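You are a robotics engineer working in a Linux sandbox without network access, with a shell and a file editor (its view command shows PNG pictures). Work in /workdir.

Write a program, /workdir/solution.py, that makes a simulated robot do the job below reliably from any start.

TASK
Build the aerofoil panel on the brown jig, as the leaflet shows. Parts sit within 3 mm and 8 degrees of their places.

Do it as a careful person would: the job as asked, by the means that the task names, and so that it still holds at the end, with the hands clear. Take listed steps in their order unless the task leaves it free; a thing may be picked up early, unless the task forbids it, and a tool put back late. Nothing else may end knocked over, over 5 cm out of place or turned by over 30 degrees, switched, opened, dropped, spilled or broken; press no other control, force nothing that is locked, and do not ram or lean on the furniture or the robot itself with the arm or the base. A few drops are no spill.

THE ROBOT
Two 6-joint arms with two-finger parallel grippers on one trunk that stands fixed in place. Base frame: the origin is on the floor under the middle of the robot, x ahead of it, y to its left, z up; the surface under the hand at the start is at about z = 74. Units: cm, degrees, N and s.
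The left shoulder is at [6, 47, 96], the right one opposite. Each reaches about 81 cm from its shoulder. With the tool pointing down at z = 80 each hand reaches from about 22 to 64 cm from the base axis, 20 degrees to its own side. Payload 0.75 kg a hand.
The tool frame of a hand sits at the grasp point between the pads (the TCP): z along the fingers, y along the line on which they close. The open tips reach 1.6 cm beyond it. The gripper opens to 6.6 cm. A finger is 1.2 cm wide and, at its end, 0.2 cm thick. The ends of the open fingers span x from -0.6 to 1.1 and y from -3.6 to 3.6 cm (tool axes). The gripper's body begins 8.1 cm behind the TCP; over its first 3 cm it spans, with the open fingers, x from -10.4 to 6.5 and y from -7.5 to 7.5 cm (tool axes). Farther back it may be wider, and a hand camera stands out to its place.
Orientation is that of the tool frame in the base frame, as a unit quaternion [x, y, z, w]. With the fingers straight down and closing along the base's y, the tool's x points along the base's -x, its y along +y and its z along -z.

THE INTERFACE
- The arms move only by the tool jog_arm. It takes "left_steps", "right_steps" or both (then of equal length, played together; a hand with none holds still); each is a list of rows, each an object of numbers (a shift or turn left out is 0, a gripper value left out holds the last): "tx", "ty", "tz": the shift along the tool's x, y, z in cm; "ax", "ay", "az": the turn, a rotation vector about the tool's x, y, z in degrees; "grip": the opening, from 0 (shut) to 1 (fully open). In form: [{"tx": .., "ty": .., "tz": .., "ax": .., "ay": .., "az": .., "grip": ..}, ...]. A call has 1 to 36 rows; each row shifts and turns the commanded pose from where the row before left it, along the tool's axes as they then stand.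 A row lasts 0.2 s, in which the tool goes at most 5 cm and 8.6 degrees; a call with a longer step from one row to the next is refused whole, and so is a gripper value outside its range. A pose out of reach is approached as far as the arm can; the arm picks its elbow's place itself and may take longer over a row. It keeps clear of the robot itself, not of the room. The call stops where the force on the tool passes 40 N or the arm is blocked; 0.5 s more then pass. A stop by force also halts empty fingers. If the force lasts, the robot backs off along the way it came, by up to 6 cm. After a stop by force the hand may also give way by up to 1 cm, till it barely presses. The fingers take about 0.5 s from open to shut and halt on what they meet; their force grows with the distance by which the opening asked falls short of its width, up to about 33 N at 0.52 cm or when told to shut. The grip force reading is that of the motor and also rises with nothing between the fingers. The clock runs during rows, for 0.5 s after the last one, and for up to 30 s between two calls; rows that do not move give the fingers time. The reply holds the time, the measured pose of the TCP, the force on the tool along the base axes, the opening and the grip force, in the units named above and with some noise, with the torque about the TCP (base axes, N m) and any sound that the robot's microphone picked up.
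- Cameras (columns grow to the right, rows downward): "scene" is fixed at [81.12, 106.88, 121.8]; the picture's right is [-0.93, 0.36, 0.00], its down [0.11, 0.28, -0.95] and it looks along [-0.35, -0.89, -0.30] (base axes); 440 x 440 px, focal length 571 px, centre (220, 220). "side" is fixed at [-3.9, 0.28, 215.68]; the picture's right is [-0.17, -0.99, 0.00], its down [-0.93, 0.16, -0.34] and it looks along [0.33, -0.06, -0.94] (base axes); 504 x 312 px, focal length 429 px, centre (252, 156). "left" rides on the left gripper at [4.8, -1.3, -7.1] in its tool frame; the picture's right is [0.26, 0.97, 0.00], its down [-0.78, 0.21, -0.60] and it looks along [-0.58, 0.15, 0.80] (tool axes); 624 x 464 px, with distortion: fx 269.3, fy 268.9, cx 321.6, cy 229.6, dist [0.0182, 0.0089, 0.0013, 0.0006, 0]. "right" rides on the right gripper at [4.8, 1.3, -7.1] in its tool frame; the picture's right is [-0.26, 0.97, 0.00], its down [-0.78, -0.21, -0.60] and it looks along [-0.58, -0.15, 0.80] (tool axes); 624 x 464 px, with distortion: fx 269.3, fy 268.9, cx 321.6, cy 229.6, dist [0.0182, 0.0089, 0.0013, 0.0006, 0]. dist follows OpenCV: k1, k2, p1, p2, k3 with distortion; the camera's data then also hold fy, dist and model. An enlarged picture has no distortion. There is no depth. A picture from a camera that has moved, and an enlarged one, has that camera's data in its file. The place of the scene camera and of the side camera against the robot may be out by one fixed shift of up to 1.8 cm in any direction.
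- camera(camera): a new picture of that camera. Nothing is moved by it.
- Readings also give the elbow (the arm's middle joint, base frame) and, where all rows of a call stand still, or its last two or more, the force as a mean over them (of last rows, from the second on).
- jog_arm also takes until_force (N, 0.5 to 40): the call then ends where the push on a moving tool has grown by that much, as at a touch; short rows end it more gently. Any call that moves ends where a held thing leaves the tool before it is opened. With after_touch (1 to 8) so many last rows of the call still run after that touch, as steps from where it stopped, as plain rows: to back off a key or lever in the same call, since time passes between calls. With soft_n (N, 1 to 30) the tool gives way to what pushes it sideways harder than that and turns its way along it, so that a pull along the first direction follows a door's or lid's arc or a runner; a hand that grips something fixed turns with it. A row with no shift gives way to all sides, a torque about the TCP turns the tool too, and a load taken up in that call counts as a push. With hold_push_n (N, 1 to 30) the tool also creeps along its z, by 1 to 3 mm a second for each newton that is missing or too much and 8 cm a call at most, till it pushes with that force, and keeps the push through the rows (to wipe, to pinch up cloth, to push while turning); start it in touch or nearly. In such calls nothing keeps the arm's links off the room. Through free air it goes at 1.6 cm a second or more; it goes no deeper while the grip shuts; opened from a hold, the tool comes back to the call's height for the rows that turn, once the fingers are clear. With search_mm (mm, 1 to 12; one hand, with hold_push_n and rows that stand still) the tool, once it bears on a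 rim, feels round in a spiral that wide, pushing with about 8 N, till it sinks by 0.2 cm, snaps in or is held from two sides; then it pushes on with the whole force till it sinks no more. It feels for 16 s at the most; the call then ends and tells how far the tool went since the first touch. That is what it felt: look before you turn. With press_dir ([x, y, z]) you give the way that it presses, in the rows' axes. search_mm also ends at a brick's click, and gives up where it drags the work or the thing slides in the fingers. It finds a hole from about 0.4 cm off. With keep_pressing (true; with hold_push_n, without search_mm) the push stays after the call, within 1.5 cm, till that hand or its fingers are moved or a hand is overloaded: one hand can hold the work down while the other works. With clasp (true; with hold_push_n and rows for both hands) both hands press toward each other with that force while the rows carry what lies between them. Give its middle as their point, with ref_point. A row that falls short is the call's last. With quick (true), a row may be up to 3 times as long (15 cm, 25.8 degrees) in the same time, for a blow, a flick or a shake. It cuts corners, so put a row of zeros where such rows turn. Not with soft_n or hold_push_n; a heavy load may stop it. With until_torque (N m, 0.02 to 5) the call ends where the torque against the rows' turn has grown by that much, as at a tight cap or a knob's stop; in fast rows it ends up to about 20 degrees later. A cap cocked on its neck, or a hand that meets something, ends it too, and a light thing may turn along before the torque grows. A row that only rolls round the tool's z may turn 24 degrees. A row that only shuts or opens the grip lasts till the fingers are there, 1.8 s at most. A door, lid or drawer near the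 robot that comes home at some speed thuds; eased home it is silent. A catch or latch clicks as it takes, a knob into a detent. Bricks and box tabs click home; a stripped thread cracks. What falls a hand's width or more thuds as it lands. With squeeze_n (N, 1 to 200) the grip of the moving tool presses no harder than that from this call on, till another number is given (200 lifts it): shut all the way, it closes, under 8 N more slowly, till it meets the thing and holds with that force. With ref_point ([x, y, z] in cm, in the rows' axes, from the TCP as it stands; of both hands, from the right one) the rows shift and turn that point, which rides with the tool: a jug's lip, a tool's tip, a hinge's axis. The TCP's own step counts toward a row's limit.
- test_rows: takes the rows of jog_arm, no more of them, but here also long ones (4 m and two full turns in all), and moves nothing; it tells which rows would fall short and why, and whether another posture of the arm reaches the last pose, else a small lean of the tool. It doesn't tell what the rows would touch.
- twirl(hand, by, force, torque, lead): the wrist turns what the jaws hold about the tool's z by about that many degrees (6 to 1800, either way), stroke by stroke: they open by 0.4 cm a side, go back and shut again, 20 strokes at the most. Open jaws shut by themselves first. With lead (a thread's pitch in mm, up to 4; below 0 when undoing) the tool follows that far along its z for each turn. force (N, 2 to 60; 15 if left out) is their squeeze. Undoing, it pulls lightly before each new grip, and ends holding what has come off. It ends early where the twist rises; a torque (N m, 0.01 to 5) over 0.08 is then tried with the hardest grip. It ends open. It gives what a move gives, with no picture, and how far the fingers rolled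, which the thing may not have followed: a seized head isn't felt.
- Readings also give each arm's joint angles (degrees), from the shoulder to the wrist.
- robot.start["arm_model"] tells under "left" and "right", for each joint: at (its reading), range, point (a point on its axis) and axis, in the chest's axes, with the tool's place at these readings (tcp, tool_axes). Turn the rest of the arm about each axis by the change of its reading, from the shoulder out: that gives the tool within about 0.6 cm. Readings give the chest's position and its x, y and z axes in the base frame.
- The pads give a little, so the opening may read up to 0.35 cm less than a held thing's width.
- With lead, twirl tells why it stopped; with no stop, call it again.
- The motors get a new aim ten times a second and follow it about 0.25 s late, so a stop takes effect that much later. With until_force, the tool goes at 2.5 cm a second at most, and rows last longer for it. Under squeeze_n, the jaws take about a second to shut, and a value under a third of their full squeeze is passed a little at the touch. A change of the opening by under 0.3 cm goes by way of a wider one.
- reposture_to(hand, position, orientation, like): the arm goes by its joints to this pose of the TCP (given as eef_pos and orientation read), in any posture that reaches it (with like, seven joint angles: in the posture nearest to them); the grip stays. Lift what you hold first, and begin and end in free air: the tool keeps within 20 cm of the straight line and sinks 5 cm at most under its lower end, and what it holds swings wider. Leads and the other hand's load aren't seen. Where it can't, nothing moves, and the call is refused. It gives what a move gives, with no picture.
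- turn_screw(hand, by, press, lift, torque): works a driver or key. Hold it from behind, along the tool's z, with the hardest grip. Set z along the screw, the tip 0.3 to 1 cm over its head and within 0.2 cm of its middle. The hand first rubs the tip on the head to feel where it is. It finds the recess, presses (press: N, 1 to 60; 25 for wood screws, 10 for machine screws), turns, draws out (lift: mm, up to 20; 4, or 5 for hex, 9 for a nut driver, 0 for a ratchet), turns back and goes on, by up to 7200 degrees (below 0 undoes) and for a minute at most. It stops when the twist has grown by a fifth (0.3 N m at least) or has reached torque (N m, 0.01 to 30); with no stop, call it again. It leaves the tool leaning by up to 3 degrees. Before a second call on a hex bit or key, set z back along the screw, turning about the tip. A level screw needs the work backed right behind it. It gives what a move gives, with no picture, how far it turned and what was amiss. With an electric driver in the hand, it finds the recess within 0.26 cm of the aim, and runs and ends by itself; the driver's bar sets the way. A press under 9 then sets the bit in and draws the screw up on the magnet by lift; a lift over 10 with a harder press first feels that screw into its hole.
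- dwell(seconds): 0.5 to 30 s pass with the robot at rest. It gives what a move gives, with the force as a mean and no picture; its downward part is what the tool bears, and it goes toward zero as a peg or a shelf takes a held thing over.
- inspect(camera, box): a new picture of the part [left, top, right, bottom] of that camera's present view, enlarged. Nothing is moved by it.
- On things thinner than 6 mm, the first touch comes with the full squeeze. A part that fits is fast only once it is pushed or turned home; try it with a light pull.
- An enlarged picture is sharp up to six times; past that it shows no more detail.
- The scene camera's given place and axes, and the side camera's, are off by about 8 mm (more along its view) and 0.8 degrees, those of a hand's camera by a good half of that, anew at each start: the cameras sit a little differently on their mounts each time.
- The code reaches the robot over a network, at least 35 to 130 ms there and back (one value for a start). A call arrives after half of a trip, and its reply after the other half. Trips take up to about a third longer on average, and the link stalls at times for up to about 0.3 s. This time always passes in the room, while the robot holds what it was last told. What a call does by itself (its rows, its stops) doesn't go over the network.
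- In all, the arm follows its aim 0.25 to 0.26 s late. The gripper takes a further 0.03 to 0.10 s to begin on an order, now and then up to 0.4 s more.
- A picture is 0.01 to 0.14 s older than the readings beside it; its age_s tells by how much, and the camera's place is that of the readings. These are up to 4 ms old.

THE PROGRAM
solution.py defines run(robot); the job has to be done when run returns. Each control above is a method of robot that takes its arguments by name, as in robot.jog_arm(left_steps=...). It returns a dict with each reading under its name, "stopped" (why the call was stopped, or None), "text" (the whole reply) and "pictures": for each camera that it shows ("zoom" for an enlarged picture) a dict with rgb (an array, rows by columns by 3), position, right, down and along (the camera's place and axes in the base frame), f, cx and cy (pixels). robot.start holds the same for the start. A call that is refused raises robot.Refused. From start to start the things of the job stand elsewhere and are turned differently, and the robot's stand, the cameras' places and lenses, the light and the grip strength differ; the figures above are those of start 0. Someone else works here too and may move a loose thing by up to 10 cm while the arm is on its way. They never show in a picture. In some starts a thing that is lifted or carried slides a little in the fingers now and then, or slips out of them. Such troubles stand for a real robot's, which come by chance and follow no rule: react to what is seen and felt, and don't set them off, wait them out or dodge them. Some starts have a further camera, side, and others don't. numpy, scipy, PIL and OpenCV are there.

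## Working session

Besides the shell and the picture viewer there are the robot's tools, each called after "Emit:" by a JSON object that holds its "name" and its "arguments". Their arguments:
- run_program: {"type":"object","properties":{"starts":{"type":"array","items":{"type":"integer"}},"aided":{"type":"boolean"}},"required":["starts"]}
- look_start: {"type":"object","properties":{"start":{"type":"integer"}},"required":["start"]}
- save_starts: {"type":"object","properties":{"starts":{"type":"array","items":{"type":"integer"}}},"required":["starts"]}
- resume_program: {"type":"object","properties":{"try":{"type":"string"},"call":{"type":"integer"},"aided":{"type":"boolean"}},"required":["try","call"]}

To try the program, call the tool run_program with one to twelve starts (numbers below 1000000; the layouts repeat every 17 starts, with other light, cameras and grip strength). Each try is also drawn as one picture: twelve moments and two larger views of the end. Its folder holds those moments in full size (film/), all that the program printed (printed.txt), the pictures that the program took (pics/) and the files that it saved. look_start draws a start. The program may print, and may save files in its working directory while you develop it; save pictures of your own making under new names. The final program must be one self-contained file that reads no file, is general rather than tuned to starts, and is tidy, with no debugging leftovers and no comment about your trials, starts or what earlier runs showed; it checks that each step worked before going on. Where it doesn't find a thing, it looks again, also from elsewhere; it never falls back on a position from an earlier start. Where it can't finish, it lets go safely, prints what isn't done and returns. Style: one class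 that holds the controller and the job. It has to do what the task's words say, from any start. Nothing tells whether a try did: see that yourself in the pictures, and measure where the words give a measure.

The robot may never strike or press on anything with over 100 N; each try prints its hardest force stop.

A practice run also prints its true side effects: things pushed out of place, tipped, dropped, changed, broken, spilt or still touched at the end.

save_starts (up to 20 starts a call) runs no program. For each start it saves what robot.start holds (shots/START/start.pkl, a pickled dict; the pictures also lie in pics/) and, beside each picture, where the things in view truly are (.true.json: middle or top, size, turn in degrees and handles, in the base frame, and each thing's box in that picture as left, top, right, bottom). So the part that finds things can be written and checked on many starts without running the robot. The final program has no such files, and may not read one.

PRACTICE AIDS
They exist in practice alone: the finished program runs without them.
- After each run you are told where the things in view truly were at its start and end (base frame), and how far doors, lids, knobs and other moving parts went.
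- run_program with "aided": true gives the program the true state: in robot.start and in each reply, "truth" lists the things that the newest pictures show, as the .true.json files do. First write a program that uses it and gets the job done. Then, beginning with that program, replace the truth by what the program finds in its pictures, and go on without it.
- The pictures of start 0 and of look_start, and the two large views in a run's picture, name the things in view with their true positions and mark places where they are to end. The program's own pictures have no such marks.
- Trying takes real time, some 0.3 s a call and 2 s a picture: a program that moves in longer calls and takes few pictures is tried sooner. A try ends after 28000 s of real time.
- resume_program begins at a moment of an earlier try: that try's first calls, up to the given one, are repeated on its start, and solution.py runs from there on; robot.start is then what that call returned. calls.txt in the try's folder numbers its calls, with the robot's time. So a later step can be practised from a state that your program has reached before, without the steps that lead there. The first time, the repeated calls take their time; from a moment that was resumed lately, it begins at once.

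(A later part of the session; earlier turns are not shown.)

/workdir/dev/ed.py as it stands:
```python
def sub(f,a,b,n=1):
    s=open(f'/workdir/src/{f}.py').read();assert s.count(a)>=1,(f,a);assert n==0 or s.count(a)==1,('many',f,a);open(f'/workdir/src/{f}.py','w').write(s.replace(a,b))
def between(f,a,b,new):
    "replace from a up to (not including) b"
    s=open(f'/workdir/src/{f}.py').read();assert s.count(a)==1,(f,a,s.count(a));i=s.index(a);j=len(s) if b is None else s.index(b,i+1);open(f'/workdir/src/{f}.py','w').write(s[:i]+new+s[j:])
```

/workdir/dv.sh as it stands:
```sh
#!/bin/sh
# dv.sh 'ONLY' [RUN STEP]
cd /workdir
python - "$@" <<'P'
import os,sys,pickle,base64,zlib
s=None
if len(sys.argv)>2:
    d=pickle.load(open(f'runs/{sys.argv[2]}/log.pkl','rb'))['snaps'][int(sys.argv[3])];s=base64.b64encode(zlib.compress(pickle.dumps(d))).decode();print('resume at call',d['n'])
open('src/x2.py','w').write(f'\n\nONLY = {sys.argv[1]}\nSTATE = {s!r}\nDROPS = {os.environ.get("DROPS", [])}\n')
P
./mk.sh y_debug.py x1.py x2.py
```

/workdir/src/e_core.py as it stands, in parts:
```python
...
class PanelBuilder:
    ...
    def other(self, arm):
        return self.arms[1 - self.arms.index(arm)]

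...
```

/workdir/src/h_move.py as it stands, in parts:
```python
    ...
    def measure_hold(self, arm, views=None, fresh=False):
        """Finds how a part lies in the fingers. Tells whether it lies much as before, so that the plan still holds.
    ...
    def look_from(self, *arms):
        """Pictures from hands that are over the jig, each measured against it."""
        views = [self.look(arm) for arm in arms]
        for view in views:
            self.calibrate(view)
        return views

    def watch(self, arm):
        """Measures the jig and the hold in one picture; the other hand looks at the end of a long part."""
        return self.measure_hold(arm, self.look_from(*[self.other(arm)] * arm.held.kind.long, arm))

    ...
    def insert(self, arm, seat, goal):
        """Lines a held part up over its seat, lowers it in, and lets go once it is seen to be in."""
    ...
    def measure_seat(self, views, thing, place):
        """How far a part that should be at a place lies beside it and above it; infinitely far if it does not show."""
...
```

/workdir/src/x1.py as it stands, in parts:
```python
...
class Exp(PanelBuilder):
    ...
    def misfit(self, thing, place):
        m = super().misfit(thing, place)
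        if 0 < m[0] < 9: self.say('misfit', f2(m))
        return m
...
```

```bash
cd /workdir; python - <<'E'
import sys;sys.path.insert(0,'dev')
from ed import sub
sub('h_move','''                self.watch(arm)
                beside, over = self.misfit(thing, goal)
                if beside < 0.3 and over < enough * (seat.depth - drop):
''','''                if self.has_sunk_in(arm, goal, enough * (seat.depth - drop)):
''')
sub('h_move','''    def rub(self, arm, size):
''','''    def has_sunk_in(self, arm, place, height):
        """Whether a held part lies at a place, or so high above it at the most.

        The tilt of a long part in the fingers is easily mistaken, so that one is also measured from its place."""
        thing = arm.held
        views = self.look_from(*[self.other(arm)] * thing.kind.long, arm)
        self.measure_hold(arm, views)
        if np.less(self.misfit(thing, place), (0.3, height)).all():
            return True
        return thing.kind.long and np.less(self.measure_seat(views, thing, place), (0.3, height)).all()

    def rub(self, arm, size):
''')
E
grep -n "long" src/d_kinds.py | head; sed -n '/=== 17/,/=== 18/p' runs/057_start209/trace.txt | cut -c1-150; sed -n '/=== 9 /,/=== 10/p' runs/057_start423/trace.txt | cut -c1-150 | head -40
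```

```text
4:    """Grasps that close along a frame's y and reach down to its z = floor: the tool's pose, the width and a cost."""
13:    """Grasps from every side that close along an axis of a part."""
33:        self.long, self.slender = bool(self.sizes[2] > 30), bool(self.sizes[2] > 10)
50:        along = zip((-6.8, -4.5, -2.1, -0.1, 1.9, 4.6, 6.6), (0.8, 1.1, 1.1, 1.1, 0.7, 0.3, 0.15),
52:        upright = [grasp for x, floor, cost in along for grasp in jaws(width, floor, xs=[x], leans=leans, cost=cost)]
94:    """Something in the room. A part has a kind, and a seat once it lies where it belongs."""
105:    """Where a part belongs on the jig, and how deep it goes in between its neighbours."""
 752  === 17 spruce spar 0.0
 752  PICK left tip[.0 9.2 -.2] z[-.0 -.3 -1.0] cam[-.0 -1.0 .3]
 755   track l FAILED [.00 .01] [.04 .00 -.00][-.0 .1 -.1] @ [-11.94 23.19 -1.38][10.7 -1.0 -179.3]
 755   again 1.56 [.00 .00 .00 .00 .00 .00]
 755  RECOVER Failed('the spruce spar is not where it was')
 755  SEARCH spruce spar 1
 759  EXAMINE spruce spar [-20.2 13.4 .2]
 765  track l FAILED [.00 .00] [-.00 .00 .00][.0 .0 .0] @ [-21.77 -13.98 .56][-172.2 2.3 -16.2]
 765  track l FAILED [.00 .00] [.00 .00 .00][.0 -.0 -.0] @ [-21.92 -18.00 .51][-100.2 6.7 -147.6]
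 765  track l FAILED [.00 .00] [.00 .00 .00][-.0 -.0 -.0] @ [-21.90 -13.43 .05][96.7 -7.2 150.6]
 765  track l FAILED [.00 .00] [.00 .00 -.00][-.0 .0 .0] @ [-21.90 -14.48 -.12][-97.9 8.3 -150.7]
 765  track l FAILED [.00 .00] [.00 -.00 .00][-.0 -.0 .0] @ [-21.64 -12.93 -.30][4.7 163.6 5.4]
 778  note spruce spar 1.71 [-20.98 .04 -.32][-.2 2.9 -4.0] True
 778  PICK right tip[.0 .0 -.3] z[.0 .0 -1.0] cam[-.0 -1.0 -.0]
 780   track r ok [1.00 .97] [.07 .05 .02][.4 -4.6 -.1] @ [-20.91 .08 -.31][.0 -1.7 -4.0]
 780   again 1.71 [.07 .05 .02 .40 -4.57 -.06]
 781   steady 0 [-.12 -.05 .06] [-.4 .1 .8]
 783   steady 1 [-.11 .03 -.00] [-.1 -.2 -.1]
 784   grip r 0 -> 0.68 33.3
 786   track r ok [.98 .93] [.01 -.01 -.01][-.3 -.0 .3] @ [-21.21 .11 4.60][.1 -1.2 -4.2]
 786  INSERT right 
 790   track l ok [.96 .83] [.15 .00 -.09][.1 .0 .3] @ [-3.18 -.45 7.04][-.7 .1 -.1]
 793   track l ok [.97 .87] [.18 .01 -.13][.1 .1 .3] @ [-3.43 .25 4.59][-.0 -.4 .4]
 795   steady 2 [-.12 -.08 -.10] [-.3 .2 .2]
 797   track l ok [.96 .82] [.12 .02 -.24][.2 -.2 .1] @ [-3.43 -.04 3.83][-.1 .3 .3]
 802   steady 5 [-.04 -.07 -.17] [.0 .1 .1]
 805   lower [.05 .07 1.15 s0.1] [-.00 .14 .95 s0.3] [.02 .22 .90 s0.6]
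 807   track l ok [.97 .88] [.13 .01 -.13][.0 .1 .4] @ [-3.12 .22 2.95][.3 -.2 -.3]
 807   misfit [.28 .85]
 808   rub 0.3 [-.15 -.32 -.72]
 813   lower [-.05 .07 .17 s-0.1] [-.04 .07 .18 s0.2] [-.03 .10 .14 s0.4] [-.03 .09 .15 s0.5] [-.03 .09 .15 s0.8]
 815   track l ok [.99 .87] [.05 .00 -.11][-.2 -.1 .4] @ [-3.23 .10 2.20][.2 .3 .1]
 815   misfit [.12 .04]
 817   grip r 1.3 -> 1.27 0.0
 819   grip r 6.6 -> 6.59 0.1
 821   misfit [.23 -.03]
 821   track l ok [1.00 .91] [-.01 .03 -.00][.2 -1.3 .1] @ [-3.22 .03 2.20][.2 -1.3 .1]
 821   misfit [.05 .04]
 821  === 18 carbon tube 0.0
 451  === 9 foam block -13.8
 451  PICK right tip[1.1 .0 1.8] z[.3 .0 -1.0] cam[1.0 .0 .3]
 454   again 2.13 [-.10 -.05 .08 .13 .28 .07]
 455   steady 0 [-.08 .09 .22] [-.0 .4 -.3]
 457   steady 1 [.02 .06 -.03] [.1 -.2 .3]
 458   grip r 0 -> 0.0 23.6
 459   grip r 5.5 -> 5.5 0.0
 460  RECOVER Failed('the fingers did not close on a part')
 460  PICK right tip[1.1 .0 1.8] z[.3 .0 -1.0] cam[1.0 .0 .3]
 462   track r FAILED [.06 .02] [.21 .00 .00][.0 .2 -.0] @ [-19.06 -26.84 -1.79][-.1 .1 98.4]
 462   note foam block 2.07 [-6.26 -26.13 -1.82][.1 -.0 -57.3] True
 462   note foam block 2.08 [-21.30 -21.68 -1.88][.9 1.6 94.6] True
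 462   again 2.13 [.00 .00 .00 .00 .00 .00]
 462  RECOVER Failed('the foam block is not where it was')
 462  PICK right tip[1.1 .0 1.6] z[.0 .0 -1.0] cam[1.0 .0 .0]
 464   again 2.09 [-.06 .03 .03 .05 .17 .04]
 466   steady 1 [.03 -.01 -.05] [.2 -.0 .0]
 469   steady 2 [.02 .06 .12] [-.1 -.3 .2]
 470   grip r 0 -> 4.05 6.5
 472   track r ok [.91 .81] [-.06 -.00 -.01][-.2 -.3 .1] @ [-10.27 -35.07 3.40][.4 .3 -169.6]
 472  INSERT right 
 475   track r ok [.91 .82] [-.07 .00 -.02][-.2 -.3 .0] @ [-5.90 -13.83 3.98][-.0 -.4 .1]
 475   steady 0 [.07 -.02 .48] [-.0 -.4 .1]
 476   track r ok [.92 .83] [-.07 .00 -.02][-.2 -.3 -.0] @ [-5.92 -13.83 3.94][-.1 -.4 .1]
 477   steady 1 [-.02 .03 .01] [-.1 -.1 .1]
 483   lower [-.09 .09 1.90 s-0.0] [.05 -.03 1.54 s-0.0] [-.07 -.11 1.01 s-0.1] [-.08 .01 .59 s-0.1] [.11 .13 .34 s0.0] [.12 .02 .03 s0.1]
 484   track r ok [.95 .85] [-.05 .01 -.03][-.2 -.4 .1] @ [-5.80 -13.80 .98][.4 -.3 -.1]
 484   misfit [.20 -.06]
 486   grip r 4.6 -> 4.56 0.0
 488   grip r 6.6 -> 6.55 0.1
 489   misfit [.13 .87]
 489   track r ok [.96 .89] [-.03 .00 .00][.1 1.6 .1] @ [-6.03 -13.80 .00][.1 1.6 .1]
 489   misfit [.01 .05]
 489  === 10 foam block -9.2
```

```bash
cd /workdir; ./dv.sh None; grep -n "def watch\|def misfit\|def measure_seat" src/x1.py
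```

```text
79:    def misfit(self, thing, place):
```

Emit:
{"name": "run_program", "arguments": {"starts": [423,521,468,560,561,562,563,564,565,566,567,568]}}

```text
start 423: the program ran to its end; ended at 1526 s after 974 calls; force stops 0; side effects: none; picture: runs/058_start423/film.png
truly, at the start (base frame, cm): plywood rib middle [58.0, 34.1, 76.3], turned -90.0 degrees; plywood rib middle [58.0, 31.5, 76.3], turned -90.0 degrees; end rib middle [58.0, 28.9, 76.3], turned -90.0 degrees; plywood rib middle [58.0, 26.3, 76.3], turned -90.0 degrees; plywood rib middle [58.0, 23.7, 76.3], turned -90.0 degrees; plywood rib middle [58.0, 21.1, 76.3], turned -90.0 degrees; end rib middle [58.0, 18.5, 76.3], turned -90.0 degrees; plywood rib middle [58.0, 15.9, 76.3], turned -90.0 degrees; spruce spar middle [39.1, -8.0, 75.6], turned -90.0 degrees; spruce spar middle [45.1, -8.0, 75.6], turned -90.0 degrees; carbon tube middle [42.2, -8.0, 75.6], turned -90.0 degrees; foam nose block middle [49.1, -43.2, 75.3], turned 100.0 degrees; foam nose block middle [70.0, -31.6, 75.3], turned 56.0 degrees; foam nose block middle [71.2, -50.7, 75.3], turned -61.0 degrees; foam nose block middle [53.0, -34.1, 75.3], turned -147.0 degrees; foam nose block middle [40.2, -34.8, 75.3], turned 8.0 degrees
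truly, at the end (base frame, cm): plywood rib middle [59.5, -19.5, 76.5], turned -90.0 degrees; plywood rib middle [59.5, -14.9, 76.5], turned -90.0 degrees; end rib middle [59.5, -24.2, 76.5], turned -90.0 degrees; plywood rib middle [59.5, -10.3, 76.5], turned -90.0 degrees; plywood rib middle [59.5, -5.7, 76.5], turned -90.0 degrees; plywood rib middle [59.5, 3.5, 76.5], turned -90.0 degrees; end rib middle [59.5, 8.2, 76.5], turned -90.0 degrees; plywood rib middle [59.5, -1.1, 76.5], turned -90.0 degrees; spruce spar middle [56.0, -8.0, 76.2], turned -90.0 degrees; spruce spar middle [56.1, -7.9, 78.0], turned -90.0 degrees; carbon tube middle [62.3, -8.0, 77.1], turned -90.0 degrees; foam nose block middle [53.4, -17.2, 77.1], turned -90.0 degrees; foam nose block middle [53.2, 5.9, 77.1], turned -90.0 degrees; foam nose block middle [53.2, -3.3, 77.1], turned -90.0 degrees; foam nose block middle [53.3, -21.8, 77.1], turned -90.0 degrees; foam nose block middle [53.2, -12.7, 77.1], turned -90.0 degrees
jig [59.6 -7.9]  s:59 P L W 14:64 P L P L 17:92 18:62 P L L PS L cpu 173 The panel is built.

start 521: the program ran to its end; ended at 1463 s after 979 calls; force stops 0; side effects: none; picture: runs/058_start521/film.png
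truly, at the start (base frame, cm): plywood rib middle [48.0, 34.1, 76.3], turned -90.0 degrees; plywood rib middle [48.0, 31.5, 76.3], turned -90.0 degrees; end rib middle [48.0, 28.9, 76.3], turned -90.0 degrees; plywood rib middle [48.0, 26.3, 76.3], turned -90.0 degrees; plywood rib middle [48.0, 23.7, 76.3], turned -90.0 degrees; plywood rib middle [48.0, 21.1, 76.3], turned -90.0 degrees; end rib middle [48.0, 18.5, 76.3], turned -90.0 degrees; plywood rib middle [48.0, 15.9, 76.3], turned -90.0 degrees; spruce spar middle [25.5, -11.4, 74.4], turned -90.0 degrees; spruce spar middle [35.1, -8.0, 75.6], turned -90.0 degrees; carbon tube middle [32.2, -8.0, 75.6], turned -90.0 degrees; foam nose block middle [38.6, -53.1, 75.3], turned 3.0 degrees; foam nose block middle [69.1, -39.3, 75.3], turned 17.0 degrees; foam nose block middle [50.4, -52.1, 75.3], turned -120.0 degrees; foam nose block middle [44.1, -33.8, 75.3], turned 31.0 degrees; foam nose block middle [52.7, -35.0, 75.3], turned -104.0 degrees
truly, at the end (base frame, cm): plywood rib middle [49.5, -19.5, 76.5], turned -90.0 degrees; plywood rib middle [49.5, -14.9, 76.5], turned -90.0 degrees; end rib middle [49.5, 8.2, 76.5], turned -90.0 degrees; plywood rib middle [49.5, -10.3, 76.5], turned -90.0 degrees; plywood rib middle [49.5, 3.5, 76.5], turned -90.0 degrees; plywood rib middle [49.5, -1.1, 76.5], turned -90.0 degrees; end rib middle [49.5, -24.2, 76.5], turned -90.0 degrees; plywood rib middle [49.5, -5.7, 76.5], turned -90.0 degrees; spruce spar middle [46.1, -7.9, 78.0], turned -90.0 degrees; spruce spar middle [46.0, -8.0, 76.2], turned -90.0 degrees; carbon tube middle [52.3, -8.2, 77.1], turned 90.0 degrees; foam nose block middle [43.4, 1.2, 77.1], turned -90.0 degrees; foam nose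 block middle [43.2, 5.7, 77.1], turned -90.0 degrees; foam nose block middle [43.3, -12.7, 77.1], turned -90.0 degrees; foam nose block middle [43.3, -17.3, 77.1], turned -90.0 degrees; foam nose block middle [43.3, -21.9, 77.1], turned -90.0 degrees
jig [49.4 -7.5]  W s:57 P L 0:68 PS L PS L P L PS L 17:61 P L P L 18:85 L L PS L cpu 172 The panel is built.

start 468: the program ran to its end; ended at 1171 s after 787 calls; force stops 0; side effects: none; picture: runs/058_start468/film.png
truly, at the start (base frame, cm): plywood rib middle [48.0, 29.1, 76.3], turned -90.0 degrees; plywood rib middle [48.0, 26.5, 76.3], turned -90.0 degrees; end rib middle [48.0, 23.9, 76.3], turned -90.0 degrees; plywood rib middle [48.0, 21.3, 76.3], turned -90.0 degrees; plywood rib middle [48.0, 18.7, 76.3], turned -90.0 degrees; plywood rib middle [48.0, 16.1, 76.3], turned -90.0 degrees; end rib middle [48.0, 13.5, 76.3], turned -90.0 degrees; plywood rib middle [48.0, 10.9, 76.3], turned -90.0 degrees; spruce spar middle [29.1, -13.0, 75.6], turned -90.0 degrees; spruce spar middle [35.1, -13.0, 75.6], turned -90.0 degrees; carbon tube middle [32.2, -13.0, 75.6], turned -90.0 degrees; foam nose block middle [36.4, -49.6, 75.3], turned -125.0 degrees; foam nose block middle [60.8, -58.5, 75.3], turned -176.0 degrees; foam nose block middle [38.0, -56.5, 75.3], turned 81.0 degrees; foam nose block middle [48.7, -46.0, 75.3], turned -155.0 degrees; foam nose block middle [48.1, -54.4, 75.3], turned 103.0 degrees
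truly, at the end (base frame, cm): plywood rib middle [49.5, -15.3, 76.5], turned -90.0 degrees; plywood rib middle [49.5, -10.7, 76.5], turned -90.0 degrees; end rib middle [49.5, 3.2, 76.5], turned -90.0 degrees; plywood rib middle [49.5, -1.5, 76.5], turned -90.0 degrees; plywood rib middle [49.5, -6.1, 76.5], turned -90.0 degrees; plywood rib middle [49.5, -19.9, 76.5], turned -90.0 degrees; end rib middle [49.5, -29.2, 76.5], turned -90.0 degrees; plywood rib middle [49.5, -24.5, 76.5], turned -90.0 degrees; spruce spar middle [46.0, -13.0, 76.2], turned -90.0 degrees; spruce spar middle [46.1, -12.8, 78.0], turned 90.0 degrees; carbon tube middle [52.2, -13.0, 77.1], turned -90.0 degrees; foam nose block middle [43.3, -3.7, 77.1], turned -90.0 degrees; foam nose block middle [43.3, -22.2, 77.1], turned -90.0 degrees; foam nose block middle [43.3, 0.8, 77.1], turned -90.0 degrees; foam nose block middle [43.3, -8.3, 77.1], turned -90.0 degrees; foam nose block middle [43.3, -26.8, 77.1], turned -90.0 degrees
jig [49.3 -12.5]  W s:57 W cpu 143 The panel is built.

start 560: the program ran to its end; ended at 1256 s after 808 calls; force stops 0; side effects: none; picture: runs/058_start560/film.png
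truly, at the start (base frame, cm): plywood rib middle [48.0, 29.1, 76.3], turned -90.0 degrees; plywood rib middle [48.0, 26.5, 76.3], turned -90.0 degrees; end rib middle [48.0, 23.9, 76.3], turned -90.0 degrees; plywood rib middle [48.0, 21.3, 76.3], turned -90.0 degrees; plywood rib middle [48.0, 18.7, 76.3], turned -90.0 degrees; plywood rib middle [48.0, 16.1, 76.3], turned -90.0 degrees; end rib middle [48.0, 13.5, 76.3], turned -90.0 degrees; plywood rib middle [48.0, 10.9, 76.3], turned -90.0 degrees; spruce spar middle [26.9, -12.5, 74.4], turned -91.0 degrees; spruce spar middle [35.1, -13.0, 75.6], turned -90.0 degrees; carbon tube middle [32.2, -13.0, 75.6], turned -90.0 degrees; foam nose block middle [57.6, -52.2, 75.3], turned -102.0 degrees; foam nose block middle [37.1, -42.0, 75.3], turned 103.0 degrees; foam nose block middle [28.5, -46.0, 75.3], turned -74.0 degrees; foam nose block middle [62.5, -43.1, 75.3], turned -137.0 degrees; foam nose block middle [53.4, -62.4, 75.3], turned -35.0 degrees
truly, at the end (base frame, cm): plywood rib middle [49.5, -15.3, 76.5], turned -90.0 degrees; plywood rib middle [49.5, -10.7, 76.5], turned -90.0 degrees; end rib middle [49.5, 3.2, 76.5], turned -90.0 degrees; plywood rib middle [49.5, -1.5, 76.5], turned -90.0 degrees; plywood rib middle [49.5, -6.1, 76.5], turned -90.0 degrees; plywood rib middle [49.5, -19.9, 76.5], turned -90.0 degrees; end rib middle [49.5, -29.2, 76.5], turned -90.0 degrees; plywood rib middle [49.5, -24.5, 76.5], turned -90.0 degrees; spruce spar middle [46.0, -12.9, 78.0], turned 90.0 degrees; spruce spar middle [46.0, -13.0, 76.2], turned -90.0 degrees; carbon tube middle [52.2, -12.9, 77.1], turned -90.0 degrees; foam nose block middle [43.2, -17.7, 77.1], turned -90.0 degrees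; foam nose block middle [43.2, -22.3, 77.1], turned -90.0 degrees; foam nose block middle [43.3, -3.8, 77.1], turned -90.0 degrees; foam nose block middle [43.2, -26.8, 77.1], turned -90.0 degrees; foam nose block middle [43.2, 0.8, 77.1], turned -90.0 degrees
jig [49.6 -12.6]  s:57 P L L L cpu 148 The panel is built.

start 561: the program ran to its end; ended at 1375 s after 889 calls; force stops 0; side effects: none; picture: runs/058_start561/film.png
truly, at the start (base frame, cm): plywood rib middle [48.0, 34.1, 76.3], turned -90.0 degrees; plywood rib middle [48.0, 31.5, 76.3], turned -90.0 degrees; end rib middle [48.0, 28.9, 76.3], turned -90.0 degrees; plywood rib middle [48.0, 26.3, 76.3], turned -90.0 degrees; plywood rib middle [48.0, 23.7, 76.3], turned -90.0 degrees; plywood rib middle [48.0, 21.1, 76.3], turned -90.0 degrees; end rib middle [48.0, 18.5, 76.3], turned -90.0 degrees; plywood rib middle [48.0, 15.9, 76.3], turned -90.0 degrees; spruce spar middle [26.0, -8.5, 74.4], turned -88.0 degrees; spruce spar middle [35.1, -8.0, 75.6], turned -90.0 degrees; carbon tube middle [32.2, -8.0, 75.6], turned -90.0 degrees; foam nose block middle [58.3, -56.5, 75.3], turned -106.0 degrees; foam nose block middle [71.0, -41.5, 75.3], turned 154.0 degrees; foam nose block middle [33.3, -57.7, 75.3], turned 122.0 degrees; foam nose block middle [57.2, -36.3, 75.3], turned 99.0 degrees; foam nose block middle [42.7, -57.1, 75.3], turned 92.0 degrees
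truly, at the end (base frame, cm): plywood rib middle [49.5, -19.5, 76.5], turned -90.0 degrees; plywood rib middle [49.5, -14.9, 76.5], turned -90.0 degrees; end rib middle [49.5, 8.2, 76.5], turned -90.0 degrees; plywood rib middle [49.5, -10.3, 76.5], turned -90.0 degrees; plywood rib middle [49.5, 3.5, 76.5], turned -90.0 degrees; plywood rib middle [49.5, -1.1, 76.5], turned -90.0 degrees; end rib middle [49.5, -24.2, 76.5], turned -90.0 degrees; plywood rib middle [49.5, -5.7, 76.5], turned -90.0 degrees; spruce spar middle [46.1, -8.0, 78.0], turned 90.0 degrees; spruce spar middle [46.0, -8.0, 76.2], turned 90.0 degrees; carbon tube middle [52.2, -8.1, 77.1], turned 90.0 degrees; foam nose block middle [43.3, 5.9, 77.1], turned -90.0 degrees; foam nose block middle [43.2, 1.3, 77.1], turned -90.0 degrees; foam nose block middle [43.3, -3.3, 77.1], turned -90.0 degrees; foam nose block middle [43.3, -17.1, 77.1], turned -90.0 degrees; foam nose block middle [43.2, -12.6, 77.1], turned -90.0 degrees
jig [49.8 -7.9]  s:57 PS L PS L W 17:62 P L L PS L cpu 166 The panel is built.

start 562: the program ran to its end; ended at 1473 s after 931 calls; force stops 0; side effects: none; picture: runs/058_start562/film.png
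truly, at the start (base frame, cm): plywood rib middle [48.0, 34.1, 76.3], turned -90.0 degrees; plywood rib middle [48.0, 31.5, 76.3], turned -90.0 degrees; end rib middle [48.0, 28.9, 76.3], turned -90.0 degrees; plywood rib middle [48.0, 26.3, 76.3], turned -90.0 degrees; plywood rib middle [48.0, 23.7, 76.3], turned -90.0 degrees; plywood rib middle [48.0, 21.1, 76.3], turned -90.0 degrees; end rib middle [48.0, 18.5, 76.3], turned -90.0 degrees; plywood rib middle [48.0, 15.9, 76.3], turned -90.0 degrees; spruce spar middle [26.6, -11.5, 74.4], turned -90.0 degrees; spruce spar middle [37.1, -3.7, 75.1], turned -93.0 degrees; carbon tube middle [32.2, -8.0, 75.6], turned -90.0 degrees; foam nose block middle [59.4, -41.7, 75.3], turned 14.0 degrees; foam nose block middle [51.4, -33.9, 75.3], turned 23.0 degrees; foam nose block middle [50.3, -50.4, 75.3], turned -97.0 degrees; foam nose block middle [33.4, -30.3, 75.3], turned 157.0 degrees; foam nose block middle [49.2, -43.1, 75.3], turned -142.0 degrees
truly, at the end (base frame, cm): plywood rib middle [49.5, -19.5, 76.5], turned -90.0 degrees; plywood rib middle [49.5, -14.9, 76.5], turned -90.0 degrees; end rib middle [49.5, 8.2, 76.5], turned -90.0 degrees; plywood rib middle [49.5, -10.3, 76.5], turned -90.0 degrees; plywood rib middle [49.5, 3.5, 76.5], turned -90.0 degrees; plywood rib middle [49.5, -1.1, 76.5], turned -90.0 degrees; end rib middle [49.5, -24.2, 76.5], turned -90.0 degrees; plywood rib middle [49.5, -5.7, 76.5], turned -90.0 degrees; spruce spar middle [46.0, -7.9, 76.2], turned -90.0 degrees; spruce spar middle [46.0, -7.8, 78.0], turned -90.0 degrees; carbon tube middle [52.2, -8.0, 77.1], turned 90.0 degrees; foam nose block middle [43.3, -12.6, 77.1], turned -90.0 degrees; foam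 nose block middle [43.3, -21.8, 77.1], turned -90.0 degrees; foam nose block middle [43.2, 5.8, 77.1], turned -90.0 degrees; foam nose block middle [43.3, -17.2, 77.1], turned -90.0 degrees; foam nose block middle [43.0, -3.3, 77.1], turned -90.0 degrees
jig [48.9 -7.9]  s:57 PS L PS L P L 10:61 PS L P L P L P L 17:113!! cpu 183 The panel is built.

start 563: the program ran to its end; ended at 1360 s after 898 calls; force stops 0; side effects: none; picture: runs/058_start563/film.png
truly, at the start (base frame, cm): plywood rib middle [58.0, 34.1, 76.3], turned -90.0 degrees; plywood rib middle [58.0, 31.5, 76.3], turned -90.0 degrees; end rib middle [58.0, 28.9, 76.3], turned -90.0 degrees; plywood rib middle [58.0, 26.3, 76.3], turned -90.0 degrees; plywood rib middle [58.0, 23.7, 76.3], turned -90.0 degrees; plywood rib middle [58.0, 21.1, 76.3], turned -90.0 degrees; end rib middle [58.0, 18.5, 76.3], turned -90.0 degrees; plywood rib middle [58.0, 15.9, 76.3], turned -90.0 degrees; spruce spar middle [39.1, -8.0, 75.6], turned -90.0 degrees; spruce spar middle [47.1, -8.5, 74.4], turned -91.0 degrees; carbon tube middle [42.2, -8.0, 75.6], turned -90.0 degrees; foam nose block middle [40.7, -38.4, 75.3], turned 92.0 degrees; foam nose block middle [64.8, -36.8, 75.3], turned 75.0 degrees; foam nose block middle [46.2, -45.0, 75.3], turned -103.0 degrees; foam nose block middle [68.5, -46.1, 75.3], turned -94.0 degrees; foam nose block middle [54.4, -42.7, 75.3], turned 21.0 degrees
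truly, at the end (base frame, cm): plywood rib middle [59.5, -19.5, 76.5], turned -90.0 degrees; plywood rib middle [59.5, -14.9, 76.5], turned -90.0 degrees; end rib middle [59.5, -24.2, 76.5], turned -90.0 degrees; plywood rib middle [59.5, -10.3, 76.5], turned -90.0 degrees; plywood rib middle [59.5, -5.7, 76.5], turned -90.0 degrees; plywood rib middle [59.5, -1.1, 76.5], turned -90.0 degrees; end rib middle [59.5, 8.2, 76.5], turned -90.0 degrees; plywood rib middle [59.5, 3.5, 76.5], turned -90.0 degrees; spruce spar middle [56.0, -8.0, 76.2], turned -90.0 degrees; spruce spar middle [56.1, -8.0, 78.0], turned -90.0 degrees; carbon tube middle [62.3, -7.9, 77.1], turned -90.0 degrees; foam nose block middle [53.3, -12.7, 77.1], turned -90.0 degrees; foam nose block middle [53.3, 1.3, 77.1], turned -90.0 degrees; foam nose block middle [53.2, 5.9, 77.1], turned -90.0 degrees; foam nose block middle [53.3, -3.3, 77.1], turned -90.0 degrees; foam nose block middle [53.3, -21.8, 77.1], turned -90.0 degrees
jig [58.8 -7.5]  s:57 P L P L PS L P L cpu 158 The panel is built.

start 564: the program ran to its end; ended at 1374 s after 866 calls; force stops 0; side effects: none; picture: runs/058_start564/film.png
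truly, at the start (base frame, cm): plywood rib middle [53.0, 34.1, 76.3], turned -90.0 degrees; plywood rib middle [53.0, 31.5, 76.3], turned -90.0 degrees; end rib middle [53.0, 28.9, 76.3], turned -90.0 degrees; plywood rib middle [53.0, 26.3, 76.3], turned -90.0 degrees; plywood rib middle [53.0, 23.7, 76.3], turned -90.0 degrees; plywood rib middle [53.0, 21.1, 76.3], turned -90.0 degrees; end rib middle [53.0, 18.5, 76.3], turned -90.0 degrees; plywood rib middle [53.0, 15.9, 76.3], turned -90.0 degrees; spruce spar middle [34.1, -8.0, 75.6], turned -90.0 degrees; spruce spar middle [40.1, -8.0, 75.6], turned -90.0 degrees; carbon tube middle [37.2, -8.0, 75.6], turned -90.0 degrees; foam nose block middle [37.8, -54.3, 75.3], turned -110.0 degrees; foam nose block middle [65.3, -48.1, 75.3], turned 8.0 degrees; foam nose block middle [71.2, -41.3, 75.3], turned 74.0 degrees; foam nose block middle [38.9, -32.4, 75.3], turned -36.0 degrees; foam nose block middle [50.8, -31.0, 75.3], turned 15.0 degrees
truly, at the end (base frame, cm): plywood rib middle [54.5, -14.9, 76.5], turned -90.0 degrees; plywood rib middle [54.5, -10.3, 76.5], turned -90.0 degrees; end rib middle [54.5, 8.2, 76.5], turned -90.0 degrees; plywood rib middle [54.5, -5.7, 76.5], turned -90.0 degrees; plywood rib middle [54.5, -1.1, 76.5], turned -90.0 degrees; plywood rib middle [54.5, 3.5, 76.5], turned -90.0 degrees; end rib middle [54.5, -24.2, 76.5], turned -90.0 degrees; plywood rib middle [54.5, -19.5, 76.5], turned -90.0 degrees; spruce spar middle [51.0, -8.0, 76.2], turned 90.0 degrees; spruce spar middle [51.1, -8.0, 78.0], turned 90.0 degrees; carbon tube middle [57.2, -8.0, 77.1], turned 90.0 degrees; foam nose block middle [48.3, -3.3, 77.1], turned -90.0 degrees; foam nose block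 middle [48.2, 5.9, 77.1], turned -90.0 degrees; foam nose block middle [48.3, 1.3, 77.1], turned -90.0 degrees; foam nose block middle [48.3, -12.7, 77.1], turned -90.0 degrees; foam nose block middle [48.2, -21.8, 77.1], turned -90.0 degrees
jig [54.5 -7.9]  s:57 P L PS L PS L 13:62 L cpu 150 The panel is built.

start 565: the program ran to its end; ended at 1294 s after 822 calls; force stops 0; side effects: none; picture: runs/058_start565/film.png
truly, at the start (base frame, cm): plywood rib middle [48.0, 29.1, 76.3], turned -90.0 degrees; plywood rib middle [48.0, 26.5, 76.3], turned -90.0 degrees; end rib middle [48.0, 23.9, 76.3], turned -90.0 degrees; plywood rib middle [48.0, 21.3, 76.3], turned -90.0 degrees; plywood rib middle [48.0, 18.7, 76.3], turned -90.0 degrees; plywood rib middle [48.0, 16.1, 76.3], turned -90.0 degrees; end rib middle [48.0, 13.5, 76.3], turned -90.0 degrees; plywood rib middle [48.0, 10.9, 76.3], turned -90.0 degrees; spruce spar middle [26.6, -12.8, 74.4], turned -90.0 degrees; spruce spar middle [35.1, -13.0, 75.6], turned -90.0 degrees; carbon tube middle [32.2, -13.0, 75.6], turned -90.0 degrees; foam nose block middle [38.3, -37.6, 75.3], turned -64.0 degrees; foam nose block middle [47.6, -39.5, 75.3], turned -142.0 degrees; foam nose block middle [53.9, -49.3, 75.3], turned -145.0 degrees; foam nose block middle [61.5, -35.7, 75.3], turned 69.0 degrees; foam nose block middle [67.4, -49.1, 75.3], turned -56.0 degrees
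truly, at the end (base frame, cm): plywood rib middle [49.5, -10.7, 76.5], turned -90.0 degrees; plywood rib middle [49.5, -15.3, 76.5], turned -90.0 degrees; end rib middle [49.5, 3.2, 76.5], turned -90.0 degrees; plywood rib middle [49.5, -1.5, 76.5], turned -90.0 degrees; plywood rib middle [49.5, -6.1, 76.5], turned -90.0 degrees; plywood rib middle [49.5, -19.9, 76.5], turned -90.0 degrees; end rib middle [49.5, -29.2, 76.5], turned -90.0 degrees; plywood rib middle [49.5, -24.5, 76.5], turned -90.0 degrees; spruce spar middle [46.1, -12.8, 78.0], turned -90.0 degrees; spruce spar middle [46.0, -13.0, 76.2], turned -90.0 degrees; carbon tube middle [52.2, -13.1, 77.1], turned -90.0 degrees; foam nose block middle [43.2, 0.8, 77.1], turned -90.0 degrees; foam nose block middle [43.3, -22.3, 77.1], turned -90.0 degrees; foam nose block middle [43.1, -17.7, 77.1], turned -90.0 degrees; foam nose block middle [43.3, -8.3, 77.1], turned -90.0 degrees; foam nose block middle [43.2, -3.8, 77.1], turned -90.0 degrees
jig [49.5 -12.9]  s:57 PS L PS L P L cpu 146 The panel is built.

start 566: the program ran to its end; ended at 1283 s after 855 calls; force stops 0; side effects: none; picture: runs/058_start566/film.png
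truly, at the start (base frame, cm): plywood rib middle [48.0, 34.1, 76.3], turned -90.0 degrees; plywood rib middle [48.0, 31.5, 76.3], turned -90.0 degrees; end rib middle [48.0, 28.9, 76.3], turned -90.0 degrees; plywood rib middle [48.0, 26.3, 76.3], turned -90.0 degrees; plywood rib middle [48.0, 23.7, 76.3], turned -90.0 degrees; plywood rib middle [48.0, 21.1, 76.3], turned -90.0 degrees; end rib middle [48.0, 18.5, 76.3], turned -90.0 degrees; plywood rib middle [48.0, 15.9, 76.3], turned -90.0 degrees; spruce spar middle [28.4, -8.0, 75.6], turned -94.0 degrees; spruce spar middle [37.6, -7.8, 74.4], turned -89.0 degrees; carbon tube middle [32.2, -8.0, 75.6], turned -90.0 degrees; foam nose block middle [45.7, -55.2, 75.3], turned 90.0 degrees; foam nose block middle [68.0, -40.4, 75.3], turned -135.0 degrees; foam nose block middle [61.7, -52.9, 75.3], turned 105.0 degrees; foam nose block middle [57.1, -41.9, 75.3], turned 7.0 degrees; foam nose block middle [34.3, -57.7, 75.3], turned -83.0 degrees
truly, at the end (base frame, cm): plywood rib middle [49.5, -14.9, 76.5], turned -90.0 degrees; plywood rib middle [49.5, -10.3, 76.5], turned -90.0 degrees; end rib middle [49.5, 8.2, 76.5], turned -90.0 degrees; plywood rib middle [49.5, 3.5, 76.5], turned -90.0 degrees; plywood rib middle [49.5, -1.1, 76.5], turned -90.0 degrees; plywood rib middle [49.5, -5.7, 76.5], turned -90.0 degrees; end rib middle [49.5, -24.2, 76.5], turned -90.0 degrees; plywood rib middle [49.5, -19.5, 76.5], turned -90.0 degrees; spruce spar middle [46.0, -7.9, 76.2], turned 90.0 degrees; spruce spar middle [46.0, -7.9, 78.0], turned 90.0 degrees; carbon tube middle [52.2, -8.1, 77.1], turned 90.0 degrees; foam nose block middle [43.3, -3.3, 77.1], turned -90.0 degrees; foam nose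 block middle [43.3, 1.3, 77.1], turned -90.0 degrees; foam nose block middle [43.3, -12.7, 77.1], turned -90.0 degrees; foam nose block middle [43.3, -21.9, 77.1], turned -90.0 degrees; foam nose block middle [43.2, 5.8, 77.1], turned -90.0 degrees
jig [49.4 -7.8]  W W s:57 PS L PS L P L 18:63 cpu 148 The panel is built.

start 567: the program ran to its end; ended at 1262 s after 839 calls; force stops 0; side effects: none; picture: runs/058_start567/film.png
truly, at the start (base frame, cm): plywood rib middle [48.0, 34.1, 76.3], turned -90.0 degrees; plywood rib middle [48.0, 31.5, 76.3], turned -90.0 degrees; end rib middle [48.0, 28.9, 76.3], turned -90.0 degrees; plywood rib middle [48.0, 26.3, 76.3], turned -90.0 degrees; plywood rib middle [48.0, 23.7, 76.3], turned -90.0 degrees; plywood rib middle [48.0, 21.1, 76.3], turned -90.0 degrees; end rib middle [48.0, 18.5, 76.3], turned -90.0 degrees; plywood rib middle [48.0, 15.9, 76.3], turned -90.0 degrees; spruce spar middle [29.1, -8.0, 75.6], turned -90.0 degrees; spruce spar middle [37.9, -8.6, 74.4], turned -91.0 degrees; carbon tube middle [32.2, -8.0, 75.6], turned -90.0 degrees; foam nose block middle [33.8, -30.3, 75.3], turned 108.0 degrees; foam nose block middle [48.2, -34.0, 75.3], turned 1.0 degrees; foam nose block middle [40.7, -33.4, 75.3], turned 91.0 degrees; foam nose block middle [41.9, -40.3, 75.3], turned 7.0 degrees; foam nose block middle [58.6, -39.2, 75.3], turned 179.0 degrees
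truly, at the end (base frame, cm): plywood rib middle [49.5, -14.9, 76.5], turned -90.0 degrees; plywood rib middle [49.5, -10.3, 76.5], turned -90.0 degrees; end rib middle [49.5, 8.2, 76.5], turned -90.0 degrees; plywood rib middle [49.5, 3.5, 76.5], turned -90.0 degrees; plywood rib middle [49.5, -1.1, 76.5], turned -90.0 degrees; plywood rib middle [49.5, -5.7, 76.5], turned -90.0 degrees; end rib middle [49.5, -24.2, 76.5], turned -90.0 degrees; plywood rib middle [49.5, -19.5, 76.5], turned -90.0 degrees; spruce spar middle [46.0, -8.0, 76.2], turned 90.0 degrees; spruce spar middle [46.0, -8.0, 78.0], turned 90.0 degrees; carbon tube middle [52.2, -7.9, 77.1], turned 90.0 degrees; foam nose block middle [43.3, -17.2, 77.1], turned -90.0 degrees; foam nose block middle [43.3, -21.8, 77.1], turned -90.0 degrees; foam nose block middle [43.3, -3.3, 77.1], turned -90.0 degrees; foam nose block middle [43.2, 1.3, 77.1], turned -90.0 degrees; foam nose block middle [43.2, -12.6, 77.1], turned -90.0 degrees
jig [49.4 -8.0]  s:57 PS L L L cpu 148 The panel is built.

start 568: the program ran to its end; ended at 1285 s after 836 calls; force stops 0; side effects: none; picture: runs/058_start568/film.png
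truly, at the start (base frame, cm): plywood rib middle [53.0, 29.1, 76.3], turned -90.0 degrees; plywood rib middle [53.0, 26.5, 76.3], turned -90.0 degrees; end rib middle [53.0, 23.9, 76.3], turned -90.0 degrees; plywood rib middle [53.0, 21.3, 76.3], turned -90.0 degrees; plywood rib middle [53.0, 18.7, 76.3], turned -90.0 degrees; plywood rib middle [53.0, 16.1, 76.3], turned -90.0 degrees; end rib middle [53.0, 13.5, 76.3], turned -90.0 degrees; plywood rib middle [53.0, 10.9, 76.3], turned -90.0 degrees; spruce spar middle [34.1, -13.0, 75.6], turned -90.0 degrees; spruce spar middle [40.1, -13.0, 75.6], turned -90.0 degrees; carbon tube middle [37.2, -13.0, 75.6], turned -90.0 degrees; foam nose block middle [32.7, -40.3, 75.3], turned -73.0 degrees; foam nose block middle [43.1, -40.3, 75.3], turned -13.0 degrees; foam nose block middle [56.3, -39.5, 75.3], turned 68.0 degrees; foam nose block middle [45.5, -51.7, 75.3], turned 119.0 degrees; foam nose block middle [42.5, -61.4, 75.3], turned -57.0 degrees
truly, at the end (base frame, cm): plywood rib middle [54.5, -10.7, 76.5], turned -90.0 degrees; plywood rib middle [54.5, -6.1, 76.5], turned -90.0 degrees; end rib middle [54.5, 3.2, 76.5], turned -90.0 degrees; plywood rib middle [54.5, -1.5, 76.5], turned -90.0 degrees; plywood rib middle [54.5, -19.9, 76.5], turned -90.0 degrees; plywood rib middle [54.5, -15.3, 76.5], turned -90.0 degrees; end rib middle [54.5, -29.2, 76.5], turned -90.0 degrees; plywood rib middle [54.5, -24.5, 76.5], turned -90.0 degrees; spruce spar middle [51.0, -13.0, 76.2], turned 90.0 degrees; spruce spar middle [51.1, -12.8, 78.0], turned 90.0 degrees; carbon tube middle [57.2, -12.9, 77.1], turned 90.0 degrees; foam nose block middle [48.3, -3.7, 77.1], turned -90.0 degrees; foam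 nose block middle [48.3, -17.7, 77.1], turned -90.0 degrees; foam nose block middle [48.3, -26.9, 77.1], turned -90.0 degrees; foam nose block middle [48.3, -22.3, 77.1], turned -90.0 degrees; foam nose block middle [48.3, 0.9, 77.1], turned -90.0 degrees
jig [53.7 -13.3]  s:57 PS L L PS L L cpu 146 The panel is built.
```

```bash
cd /workdir; grep -n "@ \[-[56]\.[0-9]* 4\.[5-7]" runs/058_start562/trace.txt | cut -c1-150; sed -n '/=== 17/,/=== 18/p' runs/058_start562/trace.txt | cut -c1-150 | head -90; sed -n '/=== 20/,$p' runs/058_start562/trace.txt | cut -c1-150 | grep track
```

```text
361: 562   track r ok [.97 .91] [.06 -.00 -.01][-.0 .2 -.4] @ [-5.83 4.57 3.55][-.1 .1 .2]
370: 575   track r ok [.97 .83] [-.17 -.05 .14][.1 1.5 .1] @ [-6.17 4.55 .14][.1 1.5 .1]
380: 592   track r ok [1.00 .98] [.03 .03 .14][-.2 .1 -.1] @ [-5.97 4.63 .14][-.2 .1 -.1]
608: 930  track l ok [.87 .82] [.04 .11 -.00][-.1 .5 -.0] @ [-5.96 4.71 -.00][-.1 .5 -.0]
 740  === 17 spruce spar 0.0
 740  PICK right tip[-.0 -9.2 -.2] z[-.0 -.3 -1.0] cam[-.0 1.0 -.3]
 742   track r ok [.98 .86] [.01 2.73 -.11][.8 -1.0 .0] @ [-11.60 4.62 -1.48][-37.5 1.2 174.2]
 742   again 1.88 [.01 2.73 -.11 .81 -.97 .04]
 742  RECOVER Failed('there is no way to bring the spruce spar to its place')
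 742  RECOVER Failed('there is no way to bring the spruce spar to its place')
 742  SEARCH spruce spar 1
 744  note spruce spar 1.87 [-12.15 4.12 -.74][-1.0 -1.0 -2.5] True
 744  PICK right tip[.0 .0 -.3] z[.0 .0 -1.0] cam[-.0 -1.0 -.0]
 746   track r ok [1.00 .98] [-.02 -.02 -.03][-.6 -2.3 -.2] @ [-12.16 4.10 -.77][-1.6 -3.3 -2.7]
 746   again 1.87 [-.02 -.02 -.03 -.61 -2.29 -.17]
 747   steady 0 [-.08 .10 .20] [-.3 .2 .5]
 750   steady 2 [-.11 -.07 -.04] [-.1 .1 -.1]
 751   grip r 0 -> 0.7 23.3
 753   track r ok [.93 .87] [.00 -.01 -.03][-.1 .7 -.3] @ [-12.38 4.22 4.14][-2.7 -2.8 -2.4]
 753  INSERT right 
 757   track l ok [.90 .78] [-.18 -.01 -.03][.1 .4 -.1] @ [-2.92 -.07 6.63][-.3 -.3 -.4]
 760   track l ok [.88 .73] [-.13 -.00 -.05][.1 .6 -.0] @ [-3.35 .32 4.60][.1 -.2 .1]
 761   steady 1 [-.06 -.09 -.03] [-.0 .2 .1]
 763   track l ok [.89 .77] [-.16 -.00 -.06][.1 .6 .0] @ [-3.29 -.10 3.83][-.1 .3 -.0]
 769   steady 6 [.02 -.02 -.20] [-.1 -.1 .0]
 773   lower [.01 .20 1.30 s0.0] [-.01 .05 .92 s0.0] [.06 -.02 .78 s0.3] [.14 -.03 .78 s0.7]
 775   track l ok [.93 .80] [-.12 -.01 -.03][.1 .7 .3] @ [-3.10 -.02 2.86][.0 -.4 -.3]
 775   misfit [.20 .66]
 775   misfit [.20 .66]
 775   track l ok [.96 .78] [.06 -.02 .76][-.3 -2.3 -.4] @ [-3.15 -.02 2.96][-.3 -2.3 -.4]
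 775   misfit [.20 .83]
 776   rub 0.3 [-.09 .16 -.06]
 776   lower 
 778   track l ok [.93 .80] [-.15 -.00 -.07][.1 .2 .4] @ [-3.19 .15 2.83][1.0 -.4 -.4]
 778   misfit [.20 .93]
 778   misfit [.20 .93]
 778   track l ok [.92 .74] [.02 .14 .64][.9 -.8 -.4] @ [-3.19 .14 2.84][.9 -.8 -.4]
 778   misfit [.20 .92]
 779   rub 0.5 [-.04 -.05 -.64]
 784   lower [-.06 .11 .14 s-0.0] [-.06 .10 .14 s0.2] [-.05 .11 .13 s0.4] [.01 .15 .11 s0.5] [.00 .14 .09 s0.7]
 786   track l ok [.92 .81] [-.18 -.02 -.04][.4 .5 .5] @ [-3.20 .22 2.14][-.1 -.3 -.1]
 786   misfit [.22 -.03]
 788   grip r 1.3 -> 1.3 0.1
 790   grip r 6.6 -> 6.58 0.1
 792   misfit [.28 -.02]
 792   track l ok [.99 .83] [-.00 .23 -.03][-.0 -2.0 -.1] @ [-3.21 .23 2.17][-.0 -2.0 -.1]
 792   misfit [.23 -.02]
 792   PRESS spruce spar
 794   grip r 0 -> 0.0 19.0
 798   steady 1 [-.01 .09 -.20] [-.1 -.1 .1]
 802   lower [.05 .11 .75 s-0.0] [.03 -.07 .44 s0.1] [.03 -.07 .41 s0.5] [.05 -.01 .36 s0.9]
 808   RELOOK spruce spar
 813   misfit [.23 -.02]
 813   track r ok [.95 .82] [-.03 .24 -.00][1.0 -.6 .3] @ [-3.24 .24 2.20][1.0 -.6 .3]
 813   misfit [.27 .28]
 813   PRESS spruce spar
 814   grip l 0 -> 0.0 0.0
 819   steady 2 [.07 .06 -.19] [.1 .1 .2]
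 823   lower [-.11 -.03 .72 s-0.1] [-.10 -.11 .42 s0.1] [.00 -.21 .41 s0.4] [.01 -.20 .39 s0.8]
 828   RELOOK spruce spar
 834   misfit [.27 .28]
 834   track r ok [.96 .82] [-.01 .29 -.06][.1 -.1 .4] @ [-3.22 .29 2.14][.1 -.1 .4]
 834   misfit [.31 -.04]
 834   PRESS spruce spar
 835   grip l 0 -> 0.0 0.0
 840   steady 2 [.06 -.04 -.06] [-.1 .0 .2]
 844   lower [-.01 .05 .59 s-0.3] [.11 -.09 .48 s0.0] [.11 -.11 .47 s0.4] [.11 -.12 .45 s0.7]
 847   RELOOK spruce spar
 853   misfit [.31 -.04]
 853   track r ok [.99 .81] [-.05 .20 .06][-.2 -.7 -.1] @ [-3.26 .20 2.26][-.2 -.7 -.1]
 853   misfit [.21 .12]
 853  === 18 carbon tube 0.0
 930  track l ok [.72 .57] [.01 .08 -.02][.7 .3 -.6] @ [.01 2.38 -.02][.7 .3 -.6]
 930  track r ok [.76 .61] [.01 .02 -.06][-.2 -.2 .0] @ [.01 -16.18 -.06][-.2 -.2 .0]
 930  track l ok [.80 .63] [.03 .08 -.03][1.6 .3 -.7] @ [.03 6.98 -.03][1.6 .3 -.7]
 930  track l ok [.77 .64] [.00 .03 .00][1.2 .1 -.5] @ [.00 11.53 .00][1.2 .1 -.5]
 930  track r ok [.76 .63] [.03 -.07 -.08][.2 -.3 .4] @ [.03 -2.37 -.08][.2 -.3 .4]
 930  track l ok [.85 .65] [.02 -.02 .06][.6 .2 .2] @ [.02 16.18 .06][.6 .2 .2]
 930  track r ok [.80 .64] [.01 .02 .03][.7 .2 .0] @ [.01 -6.88 .03][.7 .2 .0]
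 930  track r ok [.85 .70] [-.01 .04 .03][.8 .2 -.2] @ [-.01 -11.46 .03][.8 .2 -.2]
 930  track r ok [1.00 .95] [.01 .01 .06][-1.2 -.9 -.3] @ [-5.99 -13.79 .06][-1.2 -.9 -.3]
 930  track r ok [.99 .92] [.02 -.02 .04][-1.3 -1.0 -.1] @ [-5.98 -9.22 .04][-1.3 -1.0 -.1]
 930  track l ok [1.00 .96] [.01 .09 -.02][-.2 -1.0 .0] @ [-5.99 9.29 -.02][-.2 -1.0 .0]
 930  track r ok [.97 .87] [.05 -.13 -.06][-1.6 -.1 -.3] @ [-5.95 -4.73 -.06][-1.6 -.1 -.3]
 930  track l ok [.99 .96] [-.10 -.02 -.02][.2 .1 -.2] @ [-6.10 13.78 -.02][.2 .1 -.2]
 930  track l ok [.87 .82] [.04 .11 -.00][-.1 .5 -.0] @ [-5.96 4.71 -.00][-.1 .5 -.0]
 930  track l ok [.55 .51] [-.03 -.01 .03][.3 -.6 -.1] @ [-.23 -.01 .03][.3 -.6 -.1]
 930  track r ok [.89 .73] [-.08 -.08 .13][.1 -.4 .1] @ [-.28 -.08 .13][.1 -.4 .1]
 930  track r ok [.68 .59] [.13 .13 -.01][.8 -.7 .4] @ [-5.87 .13 -.01][.8 -.7 .4]
 930  track r ok [.91 .85] [-.01 -.07 -.08][.8 -.0 .2] @ [2.92 -.07 1.30][.8 -.0 .2]
 930  track r ok [.97 .84] [-.08 .13 -.01][.7 .1 .2] @ [-3.29 .13 2.19][.7 .1 .2]
```

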